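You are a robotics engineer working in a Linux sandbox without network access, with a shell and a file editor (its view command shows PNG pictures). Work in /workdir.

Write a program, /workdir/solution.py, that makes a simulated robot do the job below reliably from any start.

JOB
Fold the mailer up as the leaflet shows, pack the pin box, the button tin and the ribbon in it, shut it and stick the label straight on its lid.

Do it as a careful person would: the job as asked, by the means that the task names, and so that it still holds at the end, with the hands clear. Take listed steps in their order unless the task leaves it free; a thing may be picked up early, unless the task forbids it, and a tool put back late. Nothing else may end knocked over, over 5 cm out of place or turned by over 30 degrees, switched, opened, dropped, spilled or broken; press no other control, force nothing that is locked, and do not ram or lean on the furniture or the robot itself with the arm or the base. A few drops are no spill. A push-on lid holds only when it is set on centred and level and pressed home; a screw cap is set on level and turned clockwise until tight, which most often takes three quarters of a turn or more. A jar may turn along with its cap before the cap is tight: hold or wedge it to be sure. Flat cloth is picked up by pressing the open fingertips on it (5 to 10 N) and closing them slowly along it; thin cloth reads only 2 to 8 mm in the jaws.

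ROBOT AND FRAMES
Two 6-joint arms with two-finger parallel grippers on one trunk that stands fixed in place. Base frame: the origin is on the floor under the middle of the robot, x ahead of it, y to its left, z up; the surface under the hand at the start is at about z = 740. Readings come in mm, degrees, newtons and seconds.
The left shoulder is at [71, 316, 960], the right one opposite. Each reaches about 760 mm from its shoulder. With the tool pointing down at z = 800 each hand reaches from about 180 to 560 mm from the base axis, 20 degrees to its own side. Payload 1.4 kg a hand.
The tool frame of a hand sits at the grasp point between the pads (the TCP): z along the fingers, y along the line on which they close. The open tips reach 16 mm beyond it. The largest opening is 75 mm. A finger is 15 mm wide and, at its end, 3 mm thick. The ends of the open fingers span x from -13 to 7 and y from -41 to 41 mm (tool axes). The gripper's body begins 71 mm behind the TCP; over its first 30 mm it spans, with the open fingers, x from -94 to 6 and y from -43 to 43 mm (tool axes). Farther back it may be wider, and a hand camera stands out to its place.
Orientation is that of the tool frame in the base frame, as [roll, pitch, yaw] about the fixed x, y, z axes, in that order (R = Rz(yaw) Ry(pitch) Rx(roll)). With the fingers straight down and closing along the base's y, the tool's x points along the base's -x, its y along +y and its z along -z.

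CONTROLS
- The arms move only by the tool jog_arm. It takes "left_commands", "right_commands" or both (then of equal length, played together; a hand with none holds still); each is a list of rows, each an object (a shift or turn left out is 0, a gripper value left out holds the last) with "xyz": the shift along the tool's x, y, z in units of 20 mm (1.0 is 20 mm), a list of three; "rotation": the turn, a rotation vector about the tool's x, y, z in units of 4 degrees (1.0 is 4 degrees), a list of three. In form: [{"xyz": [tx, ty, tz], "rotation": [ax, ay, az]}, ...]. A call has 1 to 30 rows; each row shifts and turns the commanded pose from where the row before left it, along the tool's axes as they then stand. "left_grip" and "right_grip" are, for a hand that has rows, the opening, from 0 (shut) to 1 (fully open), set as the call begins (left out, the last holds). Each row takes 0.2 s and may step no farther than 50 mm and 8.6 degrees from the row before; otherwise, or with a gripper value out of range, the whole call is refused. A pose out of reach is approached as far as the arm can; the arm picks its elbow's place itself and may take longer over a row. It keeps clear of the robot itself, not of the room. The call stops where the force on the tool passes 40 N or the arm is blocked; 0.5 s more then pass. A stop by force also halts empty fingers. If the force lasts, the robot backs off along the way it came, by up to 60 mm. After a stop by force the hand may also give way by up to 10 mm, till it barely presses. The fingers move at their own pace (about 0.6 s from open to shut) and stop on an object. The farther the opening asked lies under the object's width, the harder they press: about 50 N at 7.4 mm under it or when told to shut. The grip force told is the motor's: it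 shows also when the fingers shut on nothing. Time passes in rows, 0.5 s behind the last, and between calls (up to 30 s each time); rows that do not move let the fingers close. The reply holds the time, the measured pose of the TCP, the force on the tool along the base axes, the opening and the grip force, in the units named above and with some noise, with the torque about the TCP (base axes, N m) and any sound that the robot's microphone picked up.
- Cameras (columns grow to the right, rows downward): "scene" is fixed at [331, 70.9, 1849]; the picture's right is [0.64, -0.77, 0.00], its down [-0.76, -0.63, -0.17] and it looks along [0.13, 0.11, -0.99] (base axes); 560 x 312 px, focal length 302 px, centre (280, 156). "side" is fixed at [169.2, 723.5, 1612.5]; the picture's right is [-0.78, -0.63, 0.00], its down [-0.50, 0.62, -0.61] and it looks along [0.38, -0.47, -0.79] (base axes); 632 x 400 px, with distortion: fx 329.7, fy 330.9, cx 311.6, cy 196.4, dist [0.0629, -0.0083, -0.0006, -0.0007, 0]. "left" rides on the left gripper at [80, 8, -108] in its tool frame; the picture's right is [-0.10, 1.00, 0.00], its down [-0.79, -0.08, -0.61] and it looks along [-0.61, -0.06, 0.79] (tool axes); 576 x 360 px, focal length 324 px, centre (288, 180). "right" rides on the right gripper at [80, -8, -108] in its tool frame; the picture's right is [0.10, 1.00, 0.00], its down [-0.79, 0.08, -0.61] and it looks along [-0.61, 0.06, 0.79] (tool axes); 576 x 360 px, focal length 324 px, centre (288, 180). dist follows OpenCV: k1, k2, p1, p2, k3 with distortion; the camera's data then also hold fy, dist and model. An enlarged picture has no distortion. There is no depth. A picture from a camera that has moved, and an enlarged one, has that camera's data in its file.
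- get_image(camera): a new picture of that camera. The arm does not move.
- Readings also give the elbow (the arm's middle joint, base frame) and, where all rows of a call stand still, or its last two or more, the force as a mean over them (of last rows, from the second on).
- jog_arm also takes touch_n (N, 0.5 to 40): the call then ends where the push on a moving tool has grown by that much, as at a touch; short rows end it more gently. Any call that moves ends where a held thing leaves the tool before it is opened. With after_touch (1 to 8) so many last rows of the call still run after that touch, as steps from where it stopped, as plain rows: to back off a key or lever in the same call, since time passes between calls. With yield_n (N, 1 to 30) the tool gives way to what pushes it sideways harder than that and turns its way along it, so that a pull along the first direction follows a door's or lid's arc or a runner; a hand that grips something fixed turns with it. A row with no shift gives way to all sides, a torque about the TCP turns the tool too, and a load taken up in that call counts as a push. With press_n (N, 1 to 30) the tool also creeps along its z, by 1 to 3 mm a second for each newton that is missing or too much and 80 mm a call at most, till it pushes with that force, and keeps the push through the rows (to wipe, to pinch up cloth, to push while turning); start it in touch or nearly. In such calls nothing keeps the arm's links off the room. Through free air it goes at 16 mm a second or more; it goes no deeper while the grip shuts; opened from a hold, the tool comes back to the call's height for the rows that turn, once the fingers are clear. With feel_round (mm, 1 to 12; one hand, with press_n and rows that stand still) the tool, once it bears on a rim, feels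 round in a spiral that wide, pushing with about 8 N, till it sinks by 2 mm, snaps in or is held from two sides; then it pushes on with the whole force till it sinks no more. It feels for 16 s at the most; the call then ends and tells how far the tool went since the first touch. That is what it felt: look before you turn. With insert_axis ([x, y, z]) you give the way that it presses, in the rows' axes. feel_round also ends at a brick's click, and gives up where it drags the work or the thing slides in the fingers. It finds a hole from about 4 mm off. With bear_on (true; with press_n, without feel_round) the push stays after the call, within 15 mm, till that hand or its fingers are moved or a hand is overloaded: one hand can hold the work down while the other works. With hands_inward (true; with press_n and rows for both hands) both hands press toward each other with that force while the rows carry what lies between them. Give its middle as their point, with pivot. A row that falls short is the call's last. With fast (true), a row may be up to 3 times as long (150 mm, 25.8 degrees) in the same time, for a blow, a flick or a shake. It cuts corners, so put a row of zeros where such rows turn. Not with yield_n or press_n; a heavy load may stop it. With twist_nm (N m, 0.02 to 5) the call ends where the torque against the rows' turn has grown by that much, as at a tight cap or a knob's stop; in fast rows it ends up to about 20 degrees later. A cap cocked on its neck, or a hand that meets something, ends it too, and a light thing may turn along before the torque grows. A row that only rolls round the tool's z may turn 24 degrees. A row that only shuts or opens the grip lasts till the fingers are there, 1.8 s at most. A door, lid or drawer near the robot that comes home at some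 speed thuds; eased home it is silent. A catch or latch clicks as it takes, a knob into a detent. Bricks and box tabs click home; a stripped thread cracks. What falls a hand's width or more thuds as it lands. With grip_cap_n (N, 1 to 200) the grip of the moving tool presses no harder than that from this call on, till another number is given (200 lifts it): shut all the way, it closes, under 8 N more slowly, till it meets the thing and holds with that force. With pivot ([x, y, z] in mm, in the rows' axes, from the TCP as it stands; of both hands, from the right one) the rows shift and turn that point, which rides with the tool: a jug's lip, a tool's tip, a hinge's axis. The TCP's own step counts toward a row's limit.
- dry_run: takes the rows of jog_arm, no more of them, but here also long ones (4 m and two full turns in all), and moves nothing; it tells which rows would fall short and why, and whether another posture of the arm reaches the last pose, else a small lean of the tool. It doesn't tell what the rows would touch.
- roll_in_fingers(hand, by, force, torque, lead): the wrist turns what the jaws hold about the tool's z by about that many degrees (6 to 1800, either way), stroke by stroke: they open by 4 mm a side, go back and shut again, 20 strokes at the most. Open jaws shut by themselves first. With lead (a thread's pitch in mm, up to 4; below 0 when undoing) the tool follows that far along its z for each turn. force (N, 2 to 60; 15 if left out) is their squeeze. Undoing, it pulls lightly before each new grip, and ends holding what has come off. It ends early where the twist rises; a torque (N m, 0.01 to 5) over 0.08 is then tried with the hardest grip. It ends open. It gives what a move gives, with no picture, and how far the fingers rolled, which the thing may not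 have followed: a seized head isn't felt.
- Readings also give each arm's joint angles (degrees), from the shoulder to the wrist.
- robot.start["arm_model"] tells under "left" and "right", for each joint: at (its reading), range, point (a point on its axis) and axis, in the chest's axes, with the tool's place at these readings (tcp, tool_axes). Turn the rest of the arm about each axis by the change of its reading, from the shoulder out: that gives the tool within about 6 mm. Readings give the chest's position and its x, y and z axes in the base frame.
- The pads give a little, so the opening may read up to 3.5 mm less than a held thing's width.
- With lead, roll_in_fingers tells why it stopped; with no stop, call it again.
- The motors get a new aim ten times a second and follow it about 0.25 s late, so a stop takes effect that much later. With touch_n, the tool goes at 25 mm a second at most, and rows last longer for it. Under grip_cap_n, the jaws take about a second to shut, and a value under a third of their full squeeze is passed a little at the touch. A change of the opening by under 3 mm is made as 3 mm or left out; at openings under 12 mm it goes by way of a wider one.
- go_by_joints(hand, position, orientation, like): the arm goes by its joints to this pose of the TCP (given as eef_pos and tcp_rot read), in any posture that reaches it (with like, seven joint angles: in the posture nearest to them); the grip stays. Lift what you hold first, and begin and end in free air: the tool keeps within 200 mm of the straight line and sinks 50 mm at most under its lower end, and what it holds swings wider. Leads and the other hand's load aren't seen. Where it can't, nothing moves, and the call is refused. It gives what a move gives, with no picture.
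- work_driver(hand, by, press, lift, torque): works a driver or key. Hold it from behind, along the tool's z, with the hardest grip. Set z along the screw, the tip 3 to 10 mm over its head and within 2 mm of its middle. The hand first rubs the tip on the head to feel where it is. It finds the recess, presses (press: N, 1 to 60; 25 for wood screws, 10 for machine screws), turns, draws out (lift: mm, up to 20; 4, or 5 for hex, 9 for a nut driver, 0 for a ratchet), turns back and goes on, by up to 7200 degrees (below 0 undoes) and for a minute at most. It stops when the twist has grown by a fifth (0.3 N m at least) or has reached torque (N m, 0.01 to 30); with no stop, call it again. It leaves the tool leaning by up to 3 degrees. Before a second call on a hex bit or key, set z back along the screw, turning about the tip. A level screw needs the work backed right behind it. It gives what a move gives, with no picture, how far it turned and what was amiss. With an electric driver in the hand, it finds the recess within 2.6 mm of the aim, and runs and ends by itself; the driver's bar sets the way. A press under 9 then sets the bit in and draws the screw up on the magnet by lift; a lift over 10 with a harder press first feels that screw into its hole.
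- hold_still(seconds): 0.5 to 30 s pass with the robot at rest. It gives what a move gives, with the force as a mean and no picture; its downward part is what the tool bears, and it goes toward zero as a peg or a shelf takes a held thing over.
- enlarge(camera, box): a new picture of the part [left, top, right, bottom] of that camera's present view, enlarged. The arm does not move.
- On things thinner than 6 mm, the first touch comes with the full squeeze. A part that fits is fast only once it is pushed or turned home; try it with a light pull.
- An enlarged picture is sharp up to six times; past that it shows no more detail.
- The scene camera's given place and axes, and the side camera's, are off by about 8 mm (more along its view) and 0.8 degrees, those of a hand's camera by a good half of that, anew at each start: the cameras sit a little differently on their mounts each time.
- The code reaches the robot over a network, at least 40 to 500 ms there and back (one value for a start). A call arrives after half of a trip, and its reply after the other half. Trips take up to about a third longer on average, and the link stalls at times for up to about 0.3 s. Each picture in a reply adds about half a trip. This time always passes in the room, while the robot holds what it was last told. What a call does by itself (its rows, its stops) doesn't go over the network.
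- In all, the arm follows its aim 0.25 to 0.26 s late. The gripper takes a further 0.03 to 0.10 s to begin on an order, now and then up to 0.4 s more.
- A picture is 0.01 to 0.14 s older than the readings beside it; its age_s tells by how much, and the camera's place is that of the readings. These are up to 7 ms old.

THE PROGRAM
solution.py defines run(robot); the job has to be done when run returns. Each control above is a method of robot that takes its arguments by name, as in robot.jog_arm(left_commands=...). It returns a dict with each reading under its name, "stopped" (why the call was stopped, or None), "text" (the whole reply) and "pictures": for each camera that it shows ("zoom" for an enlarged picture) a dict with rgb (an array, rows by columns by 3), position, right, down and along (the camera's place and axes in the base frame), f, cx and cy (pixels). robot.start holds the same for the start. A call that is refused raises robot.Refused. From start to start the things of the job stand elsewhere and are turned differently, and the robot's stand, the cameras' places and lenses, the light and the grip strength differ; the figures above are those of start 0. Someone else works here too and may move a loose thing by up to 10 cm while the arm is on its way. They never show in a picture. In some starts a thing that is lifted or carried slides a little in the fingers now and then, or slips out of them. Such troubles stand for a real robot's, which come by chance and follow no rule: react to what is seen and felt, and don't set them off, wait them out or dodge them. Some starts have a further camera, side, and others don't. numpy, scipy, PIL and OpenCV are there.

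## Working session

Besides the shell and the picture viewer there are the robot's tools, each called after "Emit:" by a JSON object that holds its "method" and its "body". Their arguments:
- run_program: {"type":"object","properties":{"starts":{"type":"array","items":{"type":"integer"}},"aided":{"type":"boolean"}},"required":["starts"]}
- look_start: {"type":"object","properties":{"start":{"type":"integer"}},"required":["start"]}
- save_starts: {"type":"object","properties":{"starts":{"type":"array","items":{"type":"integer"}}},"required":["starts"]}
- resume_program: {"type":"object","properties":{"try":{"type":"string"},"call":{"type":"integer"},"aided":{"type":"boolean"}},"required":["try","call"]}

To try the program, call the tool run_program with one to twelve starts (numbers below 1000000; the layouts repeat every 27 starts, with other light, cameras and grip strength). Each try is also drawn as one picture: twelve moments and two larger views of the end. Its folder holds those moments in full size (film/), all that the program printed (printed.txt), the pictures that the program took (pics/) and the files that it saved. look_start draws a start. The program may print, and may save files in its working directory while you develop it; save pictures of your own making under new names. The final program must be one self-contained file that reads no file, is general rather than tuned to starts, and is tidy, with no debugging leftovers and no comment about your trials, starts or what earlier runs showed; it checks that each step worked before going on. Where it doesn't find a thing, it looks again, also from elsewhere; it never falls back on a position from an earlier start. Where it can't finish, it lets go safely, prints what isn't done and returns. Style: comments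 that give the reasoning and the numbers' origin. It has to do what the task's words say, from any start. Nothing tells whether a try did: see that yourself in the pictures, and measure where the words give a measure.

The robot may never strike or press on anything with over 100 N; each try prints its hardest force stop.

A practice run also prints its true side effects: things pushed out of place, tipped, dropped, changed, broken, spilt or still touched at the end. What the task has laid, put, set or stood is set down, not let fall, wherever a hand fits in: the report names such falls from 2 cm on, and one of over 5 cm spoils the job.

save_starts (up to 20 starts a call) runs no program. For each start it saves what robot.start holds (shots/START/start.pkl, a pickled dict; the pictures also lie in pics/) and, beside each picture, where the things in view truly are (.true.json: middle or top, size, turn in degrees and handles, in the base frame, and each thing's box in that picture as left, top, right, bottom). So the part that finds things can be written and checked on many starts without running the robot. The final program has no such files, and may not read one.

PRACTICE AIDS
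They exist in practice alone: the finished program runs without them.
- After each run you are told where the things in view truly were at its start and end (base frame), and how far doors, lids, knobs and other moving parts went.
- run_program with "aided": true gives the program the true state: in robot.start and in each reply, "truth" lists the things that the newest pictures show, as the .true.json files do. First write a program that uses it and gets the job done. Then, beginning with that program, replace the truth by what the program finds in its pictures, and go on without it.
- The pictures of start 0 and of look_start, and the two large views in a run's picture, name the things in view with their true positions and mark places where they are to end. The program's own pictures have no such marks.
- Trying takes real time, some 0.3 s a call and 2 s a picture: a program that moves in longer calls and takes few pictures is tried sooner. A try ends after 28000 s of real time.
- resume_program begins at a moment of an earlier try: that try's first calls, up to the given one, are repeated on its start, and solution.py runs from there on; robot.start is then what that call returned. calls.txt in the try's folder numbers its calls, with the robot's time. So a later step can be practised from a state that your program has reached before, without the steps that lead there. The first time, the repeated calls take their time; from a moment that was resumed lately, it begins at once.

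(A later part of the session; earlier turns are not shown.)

```bash
cd /workdir && cat src/work.py
```

```text
# ---------------------------------------------------------------------------------------------- strokes
# A stroke is written for the mailer's right side, in its frame, and mirrored for the left. Each comes in several
# variants (mostly ways to lean the hand), and the one is taken that the arm reaches with the most room.

def lean(toward, tilt, camera):
    """Tool axes: fingers down, the camera's side at one heading, and then the hand leaned toward another."""
    return turn(way(toward + 90), tilt) @ axes(-Z, x=way(camera))


class Key:
    """One moment of a stroke. The inner face of one fingertip (finger: its side of the tool's y) is at point."""

    def __init__(self, point, R, width, finger=0, push=(0, 0, 0), angles=None):
        self.point, self.R, self.width, self.finger, self.push, self.angles = vec(*point), R, width, finger, vec(*push), angles or {}
        self.behind = 0                         # how far behind the fingertips the push acts
        self.carried = np.eye(4)                # where the hand has taken the mailer by then

    def moved(self, by, **changes):
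        key = copy.copy(self)
        key.__dict__.update(changes, point=self.point + by)
        return key

    def back(self, mm):
        return self.moved(-mm * self.R[:, 2], push=0 * Z)

    def placed(self, M, side):
        """The pose between the fingertips, the push, and where on the tool that acts."""
        M, flip, contact = M @ self.carried, vec(side, 1, 1), self.finger * self.width / 2 * Y
        T = pose(flip * (self.point - self.R @ contact), flip[:, None] * self.R * vec(1, side, 1))
        return M @ T, M[:3, :3] @ (flip * self.push), side * contact - self.behind * Z


class Stroke:
    """A variant of a stroke for one arm. make(**how) gives its keys; cost ranks it among the others."""

    def __init__(self, arm, side, make, how, cost, touch):
        self.arm, self.side, self.make, self.how, self.cost, self.touch = arm, side, make, how, cost, [on_side(name, side) for name in touch]
        self.shapes = []

    def keys(self):
        return self.make(**self.how)

    def revise(self, **how):
        self.keys = self.make(**self.how | how)


def variants(arms, make, touch, side=None, **ranges):
    """Strokes for all combinations of the ranges {name: {value: cost}}; side is each arm's own unless given."""
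    return [Stroke(arm, side or arm.side, make, dict(zip(ranges, values)), sum(r[v] for r, v in zip(ranges.values(), values)), touch)
            for arm in arms for values in itertools.product(*ranges.values())]


def around(best, step, below, above, cost=1.0):
    return {best + i * step: cost * abs(i) ** 1.3 for i in range(-below, above + 1)}


def crowding(spare):
    """Cost of having little room: none from 10 mm on, and steep where the margins are used up."""
    return 0.4 * max(0, 10 - spare) + 2 * max(0, -spare)


SWINGS = (40, -70, -35, 0)
NO_PLAN = (np.inf,)     # a plan is its score, the lower the better, followed by its strokes


def best_of(plans):
    return min(plans, key=lambda plan: plan[0], default=NO_PLAN)


def strokes_of(plan):
    if plan is NO_PLAN:
        raise Trouble('the hands have no room for it')
    note(f'{plan[0]:.1f}', *plan[1:]) #dev
    return plan[1:]


class Bench:
    """The robot, the mailer and the things around it."""

    def __init__(self, body):
        self.body, self.mailer, self.table = body, Mailer(HANDIEST), None      # where to aim the cameras till it is seen
        self.ground = TABLE + 90                # the hands stay above this till the things on the table have been found
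        self.span = (-380, 380)                 # in y; a wall may stand close beyond the trunk and the table, as far as that is seen
        self.things, self.packed = {}, {}       # those that are packed are kept in the mailer's frame
        self.holder = None                      # the stroke of a hand that has the mailer in its jaws

    def supposing(self, M=None, angles=None, **changes):
        """A copy to plan with, in which the mailer stands at M or has these angles."""
        other = copy.copy(self)
        other.__dict__.update(changes, mailer=Mailer(self.mailer.M if M is None else M, self.mailer.angles).folded(angles))
        return other

    def angle(self, name, side=1):
        return self.mailer.angles[on_side(name, side)]

    def expect(self, angles, side=1):
        self.mailer = self.mailer.folded(angles, side)

    def where(self, name):
        """A thing's pose when it was last seen, or None."""
        return self.mailer.M @ self.packed[name].T if name in self.packed else self.things[name].T if name in self.things else None

    def note_item(self, name, T):
        """An item has been seen at T; None while it is in a hand."""
        self.things.pop(name, None)
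        self.packed.pop(name, None)
        if T is not None and np.isclose(T[2, 3], TABLE + CARD):
            self.packed[name] = Thing(inv(self.mailer.M) @ T, ITEMS[name], 0)
        elif T is not None:
            self.things[name] = Thing(T, ITEMS[name], 6)
            self.widen(*T[1, 3] + (-100, 100))

    def on_top(self, x, y):
        return cv2.pointPolygonTest(self.table, (x, y), False) > 0

    def widen(self, *ys):
        self.span = min(*self.span, *ys), max(*self.span, *ys)

    def space(self, mailer, touch=(), other=None):
        packed = {name: apply(mailer.M, thing.points) for name, thing in self.packed.items()}
        return Space({name: thing.points for name, thing in self.things.items()} | packed, mailer, self.ground, self.span, touch, other)

    # ------------------------------------------------------------------ planning

    def examine(self, stroke, least):
        """Find the stroke's postures and the room that they leave; give up once it is under least."""
        arm, stroke.shapes, spare, q = stroke.arm, [], np.inf, None
        stroke.why = {} #dev
        for key in stroke.keys:
            T, push, contact = key.placed(self.mailer.M, stroke.side)
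            q, left = arm.solve(T) if q is None else arm.follow(T, q)
            spare = min(spare, 2 * arm.room(q) - 3 - 3 * left)
            why(stroke, reach=2 * arm.room(q) - 3 - 3 * left) #dev
            if spare >= least and np.linalg.norm(push) > 2:
                # The robot checks the posture that it is aimed at, which under a push lies far from the true one.
                aimed = arm.strained(q, push, contact)
                stroke.shapes.append(Shape(arm, aimed - arm.bend(aimed), key.width))
                spare = min(spare, stroke.shapes[-1].from_trunk() - 8, 2 * arm.room(aimed))
                why(stroke, aimtrunk=stroke.shapes[-1].from_trunk() - 8, aim=2 * arm.room(aimed)) #dev
            if spare >= least:
                stroke.shapes.append(Shape(arm, q, key.width))
                mailer = self.mailer.folded(key.angles, stroke.side).carried(key.carried)
                margins = self.space(mailer, stroke.touch).margins(stroke.shapes[-1])
                spare = min(spare, *margins.values())
                why(stroke, **margins) #dev
            if spare < least:
                break
        return spare

    def ranked(self, strokes, beside, count=1):
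        """Plans for the best few of the strokes, while the other arm passes through the shapes beside[arm]."""
        found = []
        for stroke in sorted(strokes, key=lambda stroke: stroke.cost):
            limit = found[count - 1][0] if len(found) >= count else 45
            if stroke.cost >= limit:
                break
            least = max(-6, np.interp(limit - stroke.cost, [0, 4, 52], [10, 0, -20]))      # the inverse of crowding
            spare = self.examine(stroke, least)
            for other in beside.get(stroke.arm, ()):
                if spare >= least:
                    spare = min([shape.from_arm(other) - 8 for shape in stroke.shapes] + [spare])
                    why(stroke, arm=min([shape.from_arm(other) - 8 for shape in stroke.shapes])) #dev
            if spare >= least:
                found = sorted(found + [(stroke.cost + crowding(spare), stroke)], key=lambda plan: plan[0])
        return found[:count]

    def plan(self, strokes):
        """The best of the strokes, with the other arm at rest."""
        return best_of(self.ranked(strokes, {self.body.other(arm): [Shape(arm, self.lookout(arm), 75)] for arm in self.body.arms}))

    def plan_pair(self, strokes, helpers):
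        """One of the strokes, and one of helpers(other arm) to go with it."""
        best = NO_PLAN
        for score, stroke in self.ranked(strokes, {}, 4):
            if score < best[0] - 2:
                other = self.body.other(stroke.arm)
                best = best_of([best] + [(score + extra, stroke, helper) for extra, helper in self.ranked(helpers(other), {other: stroke.shapes})])
        return best

    # ------------------------------------------------------------------ free air

    def travel(self, arm, q, width, load=0):
        """To the posture q, clear of everything known. Empty jaws go to width on the way."""
        arm.load = load
        try:
            other = self.body.other(arm)
            rows = self.space(self.mailer, other=Shape(other, other.aim_q, other.width)).route(arm, q, arm.width, width)
        finally:
            arm.load = 0
        if load:
            return self.body.play({arm: rows})
        if abs(width - 75 * arm.grip) > 1 and len(rows) > 1:
            self.body.play({arm: rows[:len(rows) // 2]})
            rows = rows[len(rows) // 2:]
        arm.grip = width / 75
        self.body.play({arm: rows}, grip_cap_n=200)

    def approach(self, stroke, load=0):
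        """To the stroke's first key."""
        key = stroke.keys[0]
        q, left = stroke.arm.solve(key.placed(self.mailer.M, stroke.side)[0])
        if left > 8:
            raise Trouble(f'the {stroke.arm.name} arm cannot reach its work')
        self.travel(stroke.arm, q, key.width, load)

    def lookout(self, arm):
        """High and to its own side, where an arm hides little from above and its camera sees the walls end on."""
        y = np.clip(0.6 * self.mailer.M[1, 3] - 490 * arm.side, self.span[0] + 20, self.span[1] - 20)
        return arm.watching(apply(self.mailer.M, (0, 30, 50)), vec(290, y, 1040))

    def parks(self, arm, *swings):
        """Postures with the hand drawn in high and swung inward by so many degrees, as far as there is room."""
        postures = [vec(swing, -15, 105, 82, 90, 0) for swing in swings]
        return [q for q in postures if min(self.space(self.mailer).margins(Shape(arm, q, 75)).values()) > 5]

    def rest(self, *arms):
        for arm in arms:
            q = self.lookout(arm)
            if sweep(q - arm.aim_q) > 45 or arm.grip < 1:
                self.travel(arm, q, 75)

    def back_off(self):
        """After a mishap: end every push, open the jaws a little and draw the hands back, the one that holds last."""
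        holder, self.holder = self.holder, None
        for arm in sorted(self.body.arms, key=lambda arm: bool(holder) and arm is holder.arm):
            T, rows = arm.now, [arm.q]
            if T[2, 3] < TABLE + 215:
                for mm in (0, 0, 0, 15, 30, 45, 60):
                    rows.append(arm.follow(shifted(T, mm * unit(Z / 3 - T[:3, 2])), rows[-1], lever=60)[0])
                arm.push = np.zeros(3)
                self.body.play({arm: rows[:3]})
                arm.grip = min(1, (arm.width + 14 * (arm.width > 1)) / 75)
                self.body.play({arm: rows})

    # ------------------------------------------------------------------ looking

    def see(self, cameras, loose=(), others=()):
        """Fit the mailer to new pictures; others are further likely states. Gives how far it was off, and how well it fits."""
        guesses = [self.mailer.folded(angles) for angles in ({}, *others)]
        pics = [self.body.close_up(camera, np.vstack([guess.points(PANELS) for guess in guesses])) for camera in cameras]
        self.mailer, share = RIM.search(guesses, pics, loose)
        surveyed(self, guesses, loose, pics, share) #dev
        return np.dot(gap(self.mailer.M, guesses[0].M), (1, 2)), share

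    def survey(self, loose=(), others=()):
        """Look at the mailer from above and from both sides, till it is where the cameras were aimed."""
        for _ in range(4):
            self.rest(*self.body.arms)
            angles = self.mailer.angles
            off, share = self.see(('scene', 'left', 'right'), loose, others)
            if off < 40 and share > 0.2:
                return
            self.mailer = Mailer(self.mailer.M, angles)
            loose = loose if share > 0.2 else RIM.names[1:]
        raise Trouble('the mailer cannot be made out')

    def viewpoints(self):
        """Names of cameras to try, one after the other, with the arms parked elsewhere in between."""
        yield 'scene'
        for swing in SWINGS:
            for arm in self.body.arms:
                for q in self.parks(arm, swing):
                    self.travel(arm, q, 75)
            yield from ('scene', 'left', 'right')

    def uncover(self, point):
        """Take an arm aside that hides the point from the scene camera."""
        for arm in self.body.arms:
            postures = [arm.aim_q, self.lookout(arm)] + self.parks(arm, *SWINGS[::-1])
            clear = [q for q in postures if not Shape(arm, q, 75).hides(point, self.body.overhead[:3, 3])]
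            if clear and clear[0] is not arm.aim_q:
                self.travel(arm, clear[0], 75)

    def standing(self, name, T):
        """The pose T, at the height of what the thing would lie on there."""
        def over(F, size):
            return (np.abs(apply(inv(F), T[:3, 3])[:2]) < vec(*size[:2]) / 2).all()
        on_board = 'board' not in self.things or over(self.things['board'].T, SIZES['board'])
        height = SIZES['feeder'][2] if name == 'label' else CARD if over(self.mailer.M, (186, 98)) else SIZES['board'][2] * on_board
        return shifted(on_table(*T[:2, 3], heading(T[:, 0])), height * Z)

    def inspect(self, name, camera, T, reach=14, sway=90):
        """The thing's pose if a close-up shows it near T and in T's plane, else None."""
        outline = Outline(name, self.body.close_up(camera, T[None, :3, 3], max(SIZES[name]) / 2 + reach + 15), T)
        x, score = outline.refine(np.zeros(3), reach, sway)
        inspected(self, name, camera, outline, x, score) #dev
        return outline.placed(x) if score > CLEARLY else None

    def find(self, name, likely=None):
        """A thing's pose: where it is likely to be, or else anywhere on the table."""
        def places(camera):
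            if likely is not None:
                yield likely
            whole = Outline(name, self.body.look(camera), self.standing(name, on_table(520, 0, 0)))
            yield from map(whole.placed, whole.candidates(350, 750))

        if likely is not None:
            self.uncover(likely[:3, 3])
        for camera in self.viewpoints():
            for T in places(camera):
                T = self.inspect(name, camera, self.standing(name, T))
                if T is not None:
                    return T
        raise Trouble(f'the {name} is nowhere to be seen')

    def begin(self, stroke, load=0):
        """To the stroke's first key, with the other arm out of the way. Someone may have moved the mailer meanwhile."""
        other, planned = self.body.other(stroke.arm), self.mailer
        self.rest(other)
        self.approach(stroke, load)
        off, _ = self.see(('scene', other.name))
        self.mailer = Mailer(self.mailer.M, planned.angles)
        if off > 10:
            raise Moved('the mailer was moved')
        self.mailer = planned

    # ------------------------------------------------------------------ at the work

    def go(self, stroke, *keys, mm=15, deg=6, squeeze=0, **options):
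        """Along straight lines through the keys, with the jaws as the first has them."""
        arm = stroke.arm
        rows, A, q, push = [], arm.aim, arm.aim_q, arm.push
        for key in keys:
            B, next_push, arm.contact = key.placed(self.mailer.M, stroke.side)
            d, a = gap(A, B)
            n = int(max(d / mm, a / deg, np.linalg.norm(next_push - push) / 5) * 0.999) + 1
            for t in np.arange(1, n + 1) / n:
                q, left = arm.follow(between(A, B, t), q)
                if left > 0.5:
                    q, left = arm.follow(between(A, B, t), q, lever=50)     # at a joint's end the hand leans a little instead
                if left > 8:
                    raise Trouble(f'the {arm.name} arm cannot reach its work')
                rows.append(np.r_[q, push + t * (next_push - push)])
            A, push = B, next_push
        arm.grip = max(0, keys[0].width - squeeze) / 75
        self.body.play({arm: rows}, **options)

    def poise(self, stroke, *keys, **options):
        """As go, but ending in free air and as exactly as the joints allow."""
        self.go(stroke, *keys, **options)
        self.body.settle(stroke.arm)

    def pinch(self, stroke, key):
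        """Shut the jaws on card, which they read as 2 to 2.6 mm."""
        self.go(stroke, key, key, key, squeeze=CARD)
        if not 1 < stroke.arm.width < 6:
            raise Trouble(f'the {stroke.arm.name} jaws missed the card')

    def insist(self, stroke, *keys, within=3, **options):
        """As go, against card that pushes back: at each key the push grows till the fingertip is there. True if it is."""
        extra = np.zeros(3)
        for key in keys:
            for _ in range(6):
                self.go(stroke, *[key.moved(0, push=key.push + extra)] * 2, mm=8, **options)
                frame = self.mailer.M[:3, :3] * vec(stroke.side, 1, 1)
                miss = (key.point - self.fingertip(stroke, key.finger)) * vec(0, 1, 1)
                if np.linalg.norm(miss) < within:
                    break
                extra += 0.8 * stroke.arm.force_for(frame @ miss) @ frame
                extra /= max(1, np.linalg.norm(extra) / 8)
            peek(self, f'{_} {key.point} {key.push + extra}', stroke, key.finger) #dev
            if np.linalg.norm(miss) > 3 * within:
                return False
        return True

    def fingertip(self, stroke, finger=0):
        """Where a fingertip is, in the stroke's own frame."""
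        p = apply(stroke.arm.now, stroke.side * finger * stroke.arm.width / 2 * Y)
        return apply(inv(self.mailer.M), p) * vec(stroke.side, 1, 1)

    def follow_holder(self):
        """The mailer goes where the hand that holds it goes."""
        held, now = self.holder.keys[3].placed(np.eye(4), self.holder.side)[0], self.holder.arm.now
        yaw = heading((now @ inv(held))[:, 1]) - 90
        self.mailer = Mailer(on_table(*(now[:3, 3] - turn(Z, yaw) @ held[:3, 3])[:2], yaw), self.mailer.angles)

    @contextlib.contextmanager
    def gripped(self, stroke):
        """One hand holds a panel meanwhile. The stroke's keys: above, around it, shut, and pressing down."""
        above, around_it, shut, upright = stroke.keys[:4]
        self.begin(stroke)
        self.poise(stroke, around_it)
        self.pinch(stroke, shut)
        self.holder = stroke
        self.go(stroke, upright, squeeze=CARD)
        self.expect(upright.angles)
        self.follow_holder()
        yield
        self.follow_holder()
        self.go(stroke, stroke.keys[2], squeeze=CARD)
        self.go(stroke, *[stroke.keys[1]] * 2, stroke.keys[0])
        self.holder = None
        self.expect(stroke.keys[0].angles)

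    @contextlib.contextmanager
    def pressed(self, stroke):
        """One hand presses the mailer down meanwhile. The stroke's keys: above, near, in touch, and pressing."""
        self.begin(stroke)
        self.poise(stroke, stroke.keys[1])
        self.go(stroke, *stroke.keys[2:4], mm=4)
        yield
        self.go(stroke, *stroke.keys[2::-1])
```

```bash
cd /workdir && cat src/move.py src/pack.py src/main.py
```

```text
# ---------------------------------------------------------------------------------------------- holding and moving the mailer

LID_TOP = 62.0          # height of the shut lid
EFFORT = 5              # by how much a plan's score has to gain for a move of the mailer to be worth it


def by_front_wall(bench, arm, D=None, force=9):
    """The jaws take the front wall from above, stand it upright and press the mailer down by it, or take it along by D."""
    wall = PANELS['front wall']

    def make(u, tilt, rest=bench.angle('front wall')):
        def at(deg, width, force=0):
            point = apply(about(wall.hinge, wall.axis, deg), (u, -88, CARD / 2))
            return Key(point, turn(wall.axis, deg - 90) @ lean(0, tilt, 0), width, push=-force * Z, angles={'front wall': deg})
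        keys = [at(rest, 36).back(55), at(rest, 36), at(rest, CARD), at(90, CARD, force)]
        return keys if D is None else keys + along(keys[3], D) + [key.moved(0, carried=D) for key in keys[1::-1]]

    return variants([arm], make, ['front wall'], u=around(55, 10, 3, 1), tilt=around(42, 8, 4, 0, 2 if D is None else 0.5))


def along(key, D):
    return [key.moved(0, carried=between(np.eye(4), D, t)) for t in np.linspace(0, 1, 4)]


def by_pressing(bench, D, places, height):
    """Two fingertips press on level card and take it along by D: they grip it twice as well as the table does."""
    def make(u, toward, tilt):
        R = lean(toward, tilt, toward)
        down = Key((u, -8, height + 6 * abs(R[2, 0])), R, 56, angles={'floor': 0})
        keys = [down.back(45).moved((10 + bench.angle('floor')) * Z, angles={}), down.moved(8 * Z), down, down.moved(0, push=-10 * Z)]
        shift = apply(D, down.point) - down.point
        dragging = down.moved(0, push=keys[3].push + 4.5 * shift / max(np.linalg.norm(shift), 10))
        return keys + along(dragging, D) + [key.moved(0, carried=D) for key in keys[::-3]]

    headings = {base + off: abs(off) / 10 for base in (0, 180) for off in (0, -20, 20, -40, 40)}
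    return variants(bench.body.arms, make, ['lid'] * (height > CARD), side=1, u=dict.fromkeys(places, 0), toward=headings, tilt=around(0, 15, 1, 2))


def move_toward(bench, goal):
    """One leg of the way; pressing fingertips slip by a fifth of it, and must stay on their panel."""
    M, shut = bench.mailer.M, bench.angle('lid') > 80
    walled = bench.angle('front wall') > 50 and not shut
    most = 1 / max(1, *np.divide(gap(M, goal), (220, 45) if walled else (110, 35)))
    for share in (most, 0.6 * most, 0.3 * most):
        D = inv(M) @ between(M, goal, share)
        if walled:
            _, *strokes = bench.plan([stroke for arm in bench.body.arms for stroke in by_front_wall(bench, arm, D, 1)])
        else:
            _, *strokes = bench.plan(by_pressing(bench, D, (0,), LID_TOP) if shut else by_pressing(bench, D, (124, -124), CARD))
        for stroke in strokes:
            note(f'move {goal[:2, 3].round()} {heading(goal[:, 0]):.0f} x{share:.1f}', stroke) #dev
            if walled:
                with bench.gripped(stroke):
                    # Briskly: the back wall sinks by most of a degree for each second of sliding.
                    bench.go(stroke, *stroke.keys[5:8], squeeze=CARD, mm=40, deg=8)
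            else:
                with bench.pressed(stroke):
                    bench.go(stroke, *stroke.keys[4:9], mm=12, deg=5)
                    bench.mailer = bench.mailer.carried(D)
                bench.mailer = Mailer(between(M, goal, 0.85 * share), bench.mailer.angles)
            return
    raise Trouble('no hand has room to move the mailer')


def likely_places(bench, strokes):
    """Poses that the mailer can be slid to, first those that promise room for strokes like these (planned at HANDIEST)."""
    M, things = bench.mailer.M, cKDTree(np.vstack([thing.points for thing in bench.things.values()]))
    card = apply(inv(M), bench.mailer.points(PANELS))
    feet = cv2.convexHull(np.float32(card[(card[:, 2] < 25) & (card[:, 1] > -90), :2]))[:, 0]
    parts = [np.c_[shape.points()] for stroke in strokes for shape in stroke.shapes]
    hands = np.unique(12 * np.round(np.vstack(parts + [np.r_[HANDIEST[:3, 3], 0]]) / 12), axis=0)
    hands = hands[hands[:, 2] - hands[:, 3] < TABLE + 110]

    def room(pts, radii=0):
        return (np.minimum(things.query(pts, distance_upper_bound=80)[0], 80) - radii).min()

    def awkward(T):
        off = np.r_[T[:2, 3] - HANDIEST[:2, 3], heading(T[:, 0]) + 90] / (45, 170, 22)
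        spare = room(apply(T @ inv(HANDIEST), hands[:, :3]), hands[:, 3]) - 15
        return off @ off + np.dot(gap(M, T), (1 / 100, 1 / 35)) + min(0.3 * crowding(spare), 9)

    grid = [on_table(*x) for x in itertools.product(range(305, 486, 30), range(-280, 321, 40), range(-135, -44, 15))]
    tightest = min(18, room(apply(M, card)) - 2)
    for T in sorted(grid, key=awkward):
        if (room(apply(T, card)) > 22 and all(room(apply(between(M, T, t), card)) > tightest for t in np.arange(0.1, 1, 0.1))
                and all(bench.on_top(*apply(T, (*foot, 0))[:2]) for foot in feet)):
            yield T


def make_room(bench, plan, later=lambda T: 0):
    """The strokes of plan(bench). The mailer is moved first if they would have much more room elsewhere.

    later(T) is what a place will cost the steps that follow."""
    here = plan(bench)
    free = plan(bench.supposing(HANDIEST, things={})) if here[0] > EFFORT else here
    for _ in range(2):
        if here[0] < free[0] + EFFORT:
            break
        best = np.inf, None
        for n, T in zip(range(40), likely_places(bench, free[1:])):
            score = plan(bench.supposing(T))[0]
            if score < min(best[0], here[0] - EFFORT):
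                best = best_of([best, (score + later(T), T, score)])
            if best[0] < free[0] + 1 + 0.5 * n:
                break
        print(f'  here {here[0]:.1f} free {free[0]:.1f} best {best[0]:.1f} after', n) #dev
        if best[1] is None:
            break
        for _ in range(4):
            move_toward(bench, best[1])
            bench.survey()
            far, turned = gap(bench.mailer.M, best[1])
            if far < 25 and turned < 7:
                break
        here = plan(bench)
        if here[0] < best[2] + EFFORT:
            break
    return strokes_of(here)


class Step:
    """One thing to achieve: plan finds its strokes, do makes them, and done judges by what was seen afterwards."""
    tries = 4
    needs = ()          # steps that have to hold first
    loose = ()          # creases that may have any angle afterwards
    others = ()         # how several creases lie if it fails
    outcome = {}        # how they lie if it works
    following = ()      # steps that had better be done without moving the mailer again

    def __init__(self, bench, what):
        self.bench, self.what, self.made = bench, what, 0

    def attempt(self):
        self.do(*make_room(self.bench, self.plan, self.later))

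    def later(self, T):
        here, free = self.bench.supposing(T, self.outcome), self.bench.supposing(HANDIEST, self.outcome, things={})
        for i, step in enumerate(self.following):
            if not step.plan(here)[0] < step.plan(free)[0] + EFFORT - 1:
                return 0.8 * (len(self.following) - i)
            here, free = (bench.supposing(angles=step.outcome) for bench in (here, free))
        return 0

    def look(self):
        self.bench.survey(self.loose, self.others)

    def achieve(self):
        why, self.made = 'it did not stay', 0
        for _ in range(self.tries + 3):
            if self.done() or self.made >= self.tries:
                break
            for step in self.needs:
                step.achieve()
            announce(self) #dev
            try:
                self.attempt()
                self.made += 1
            except Trouble as trouble:
                print('  TROUBLE', trouble) #dev
                why, self.made = trouble, self.made + (not isinstance(trouble, Moved))
                self.bench.back_off()
            self.look()
        if not self.done():
            raise Trouble(f'could not {self.what} ({why})')


# ---------------------------------------------------------------------------------------------- packing

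# In a zigzag (u, v), which leaves room for the fingertips between them and 10 mm for the lid's wings at the ends.
SLOTS = {'pin box': (50, -1), 'button tin': (0, 19), 'ribbon': (-45, -4)}
GENTLE = 9              # N; several times what these things weigh, and far from denting them


def clasp(foot, toward, tilt, width, roll=0):
    """The jaws around a thing whose foot is at this place, their tips 2 mm above what it stands on."""
    point = (2 + 6 * sin(abs(tilt))) * Z + (2 - 6 * sin(tilt)) * way(toward)
    R = turn(way(toward), roll)
    return Key(foot + R @ point + width / 2 * sin(abs(roll)) * Z, R @ lean(toward, tilt, toward), width)


def tilt_inside(v):
    """Only a hand that leans over the front wall by about this much fits in between that wall and the lid."""
    return 34.5 + 0.45 * v


def out_of_mailer(key):
    return 90 * unit(1.4 * Z - key.R[:, 2])


def put_keys(key, out):
    return [key.moved(out), key.moved(0.6 * out), key.moved(0.25 * out), key] + [key.moved(t * out, width=key.width + 6) for t in (0, 0.5, 1)]


class Pack(Step):
    """Takes an item into the mailer. If it cannot be gripped as that needs, it is first set down nearer by and turned."""
    tries = 6

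    def __init__(self, bench, name):
        super().__init__(bench, 'pack the ' + name)
        self.name, self.size, self.likely, self.tidied = name, ITEMS[name], {}, 0
        self.round = self.size[0] == self.size[1]

    def done(self):
        """In the mailer, and neither where the wings and the flap come down nor in the way of the next item."""
        if self.name not in self.bench.packed:
            return False
        T = self.bench.packed[self.name].T
        half = vec(*self.size) / 2 if self.round else np.abs(T[:3, :3]) @ self.size / 2
        clear = abs(T[0, 3]) + half[0] < 74 and T[1, 3] - half[1] > -39
        in_place = (np.abs(T[:2, 3] - SLOTS[self.name]) < (8, 12)).all() or len(self.bench.packed) == len(ITEMS)
        return clear and in_place or self.tidied >= 2

    def look(self):
        super().look()
        find_items(self.bench, **self.likely)
        self.likely = {}

    def picks(self, bench, arms, tilts, turns):
        def make(turned, tilt):
            T, inside = inv(bench.mailer.M) @ bench.where(self.name), self.name in bench.packed
            key = clasp(T[:3, 3], heading(T[:, 0]) + turned, tilt, self.size[turned % 180 == 0], inside * T[0, 3] / 4)
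            opened, out = key.moved(0, width=min(75, key.width + (11 if inside else 24))), out_of_mailer(key) if inside else 45 * Z
            return [opened.moved(out), opened.moved(0.5 * out), opened, key, key.moved(out)]

        turns = range(0, 360, 15) if self.round else turns
        return variants(arms, make, [self.name, 'board'], side=1, turned=dict.fromkeys(turns, 0), tilt=tilts)

    def puts_in_mailer(self, arm):
        """Near a side wall the hand leans away from that too, as the fingers thicken upward; the thing then lands on its
        edge and settles by 5 mm. Where no place on the floor is left, it goes on top of the others."""
        def make(place, tilt, roll):
            roll += place[0] / 4
            key = clasp(vec(*place, CARD + self.size[2] * taken(place)), -90 - roll / 3, tilt_inside(place[1]) + tilt, self.size[1], roll)
            return put_keys(key, out_of_mailer(key))

        def taken(place):
            return any(np.hypot(*thing.T[:2, 3] - place) < 22 for name, thing in self.bench.packed.items() if name != self.name)

        places = [(u + du, v + dv) for u, v in SLOTS.values() for du, dv in ((0, 0), (-3, 0), (3, 0), (0, -4), (0, 3))]
        places = {place: np.hypot(*vec(*place) - SLOTS[self.name]) ** 0.5 + 12 * taken(place) for place in places if abs(place[0]) + self.size[1] / 2 < 72}
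        return variants([arm], make, [self.name], side=1, place=places, tilt=around(0, 3, 1, 1, 0.3), roll=around(0, 3, 1, 1))

    def puts_on_table(self, pick):
        """To a free place between the thing and the mailer, and turned so that it can be taken as packing needs it."""
        bench, M = self.bench, self.bench.mailer.M
        start = apply(inv(M), bench.where(self.name)[:3, 3]) * vec(1, 1, 0)
        taken = np.vstack([thing.points for other, thing in bench.things.items() if other != self.name] + [bench.mailer.points(PANELS)])
        spots = [t * start + (1 - t) * vec(np.sign(start[0]) * u, 0, 0) for t in (0.1, 0.3, 0.5) for u in (150, 200, 250, 320)]
        spots = {tuple(spot): 0 for spot in spots if np.linalg.norm((taken - apply(M, spot))[:, :2], axis=1).min() > 55}

        def make(spot, toward):
            return put_keys(clasp(vec(*spot), toward, pick.how['tilt'], pick.keys[3].width), 40 * Z)

        towards = around(-90, 20, 4, 4) if pick.how['turned'] % 180 == 0 else {-140: 0, -40: 0, -160: 1, -20: 1}
        return variants([pick.arm], make, [self.name], side=1, spot=spots, toward=towards)

    def attempt(self):
        def direct(arm):
            return bench.plan(self.picks(bench, [arm], around(tilt_inside(SLOTS[self.name][1]), 5, 3, 3, 1.5), (0, 180)))

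        bench = self.bench
        self.tidied += self.name in bench.packed
        if not bench.packed and not self.made:
            find_items(bench)
        # An arm that reaches far across the other's side has little strength and aim left.
        across = bench.where(self.name)[1, 3] / 60
        score, arm = best_of([(direct(arm)[0] + max(0, arm.side * across), arm) for arm in bench.body.arms])
        staged = NO_PLAN
        if score > 12:
            for first, pick in bench.ranked(self.picks(bench, bench.body.arms, around(18, 6, 6, 6, 0.3), (0, 90, 180, 270)), {}, 3):
                staged = best_of([staged] + [(12 + first + second, pick, put) for second, put in bench.ranked(self.puts_on_table(pick), {})])
        if staged[0] < score:
            note('staged', *staged[1:]) #dev
            return self.do(*staged[1:])
        put, = make_room(bench, lambda supposed: supposed.plan(self.puts_in_mailer(arm)))
        self.do(*strokes_of(direct(arm)), put)

    def do(self, pick, put):
        bench, arm = self.bench, pick.arm
        bench.rest(bench.body.other(arm))
        bench.approach(pick)
        bench.body.settle(arm)
        T = bench.where(self.name)
        if self.name not in bench.packed:
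            seen = bench.inspect(self.name, arm.name, T, 10, 12)
            if seen is None:
                raise Moved(f'the {self.name} was moved')
            # From so low the camera judges well what lies across its view, but not how far off it is.
            across = unit(arm.now[:3, 1] * vec(1, 1, 0))
            T = shifted(T, across * ((seen - T)[:3, 3] @ across))
            bench.note_item(self.name, T)
            pick.revise()
        _, near, around_it, shut, up = pick.keys
        bench.poise(pick, near)
        bench.go(pick, around_it, mm=8)
        bench.go(pick, *[shut] * 7, squeeze=75, grip_cap_n=GENTLE)
        if abs(arm.width - shut.width + 1) > 4:
            raise Trouble(f'the jaws missed the {self.name}')
        bench.go(pick, up, squeeze=75)
        bench.note_item(self.name, None)
        self.likely = {self.name: put.keys[3].placed(bench.mailer.M, 1)[0] @ inv(shut.placed(bench.mailer.M, 1)[0]) @ T}
        planned = bench.mailer
        try:
            bench.begin(put, load=1)
        except Trouble:
            # Back to where it came from, rather than let it fall.
            pick.keys = [key.moved(0, carried=inv(bench.mailer.M) @ planned.M) for key in put_keys(shut, up.point - shut.point)]
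            bench.approach(pick, load=1)
            self.set_down(pick)
            raise
        self.set_down(put)

    def set_down(self, put):
        bench, keys = self.bench, put.keys
        for key in keys[1:3]:
            if put.arm.width < 8:
                raise Trouble(f'the {self.name} slipped out of the jaws')
            bench.poise(put, key, squeeze=75)
        bench.go(put, *[keys[3].moved(-2 * Z, push=-1.5 * Z)] * 2, mm=6, squeeze=75)
        peek(bench, f'down {keys[3].point}', put) #dev
        bench.go(put, *[keys[4].moved(-2 * Z, push=-1.5 * Z)] * 3, *keys[5:])


# ---------------------------------------------------------------------------------------------- the job

def leaflet(bench):
    """The steps, in the leaflet's order."""
    left, right = bench.body.arms
    # The back wall comes first, or the lid's weight tips the blank over; and once more, as it has to stand by itself.
    # The inner walls' edges are lifted before the front wall is in the way.
    walls = [FoldWall(bench, 'back wall', 76, 66), *[LiftEdge(bench, SIDE_PANELS[2], -28, [side]) for side in (1, -1)],
             FoldWall(bench, 'front wall', 64, 54), FoldWall(bench, 'back wall', 86, 79)]
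    ears = [FoldEar(bench, arm, name) for arm in (right, left) for name in ('right front ear', 'right back ear')]
    sides = [RaiseSide(bench, left), RaiseSide(bench, right), RollSide(bench, right), RollSide(bench, left)]
    lid = [FoldWing(bench, right), FoldWing(bench, left), FoldFlap(bench, 'fold the tuck flap'), Shut(bench, 'shut the lid')]
    label = [LayLabel(bench, 'lay the label on the lid'), PressLabel(bench, 'stick the label down straight')]
    return walls + ears + sides + [Pack(bench, name) for name in SLOTS] + lid + label


def run(robot):
    robot = Counting(robot); to_log() #dev
    robot.start = pickle.load(open('/workdir/runs/' + RESUME, 'rb'))['start'] if RESUME else robot.start #dev
    bench = Bench(Body(robot))
    bench, first = begin_dev(bench, robot) #dev
    steps = leaflet(bench)
    steps = steps[max(0, first):STOP] #dev
    try:
        get_ready(bench)
        while steps:
            checkpoint(bench, steps) #dev
            steps[0].achieve()
            steps.pop(0)
        checkpoint(bench, steps) #dev
        print('Done: the mailer is folded, packed, shut and labelled.')
    except (Trouble, robot.Refused) as trouble:
        print(f'Stopped: {trouble}.\nNot done:', ', '.join(dict.fromkeys(step.what for step in steps)))
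        with contextlib.suppress(Trouble, robot.Refused):
            bench.back_off()
            bench.rest(*bench.body.arms)
```

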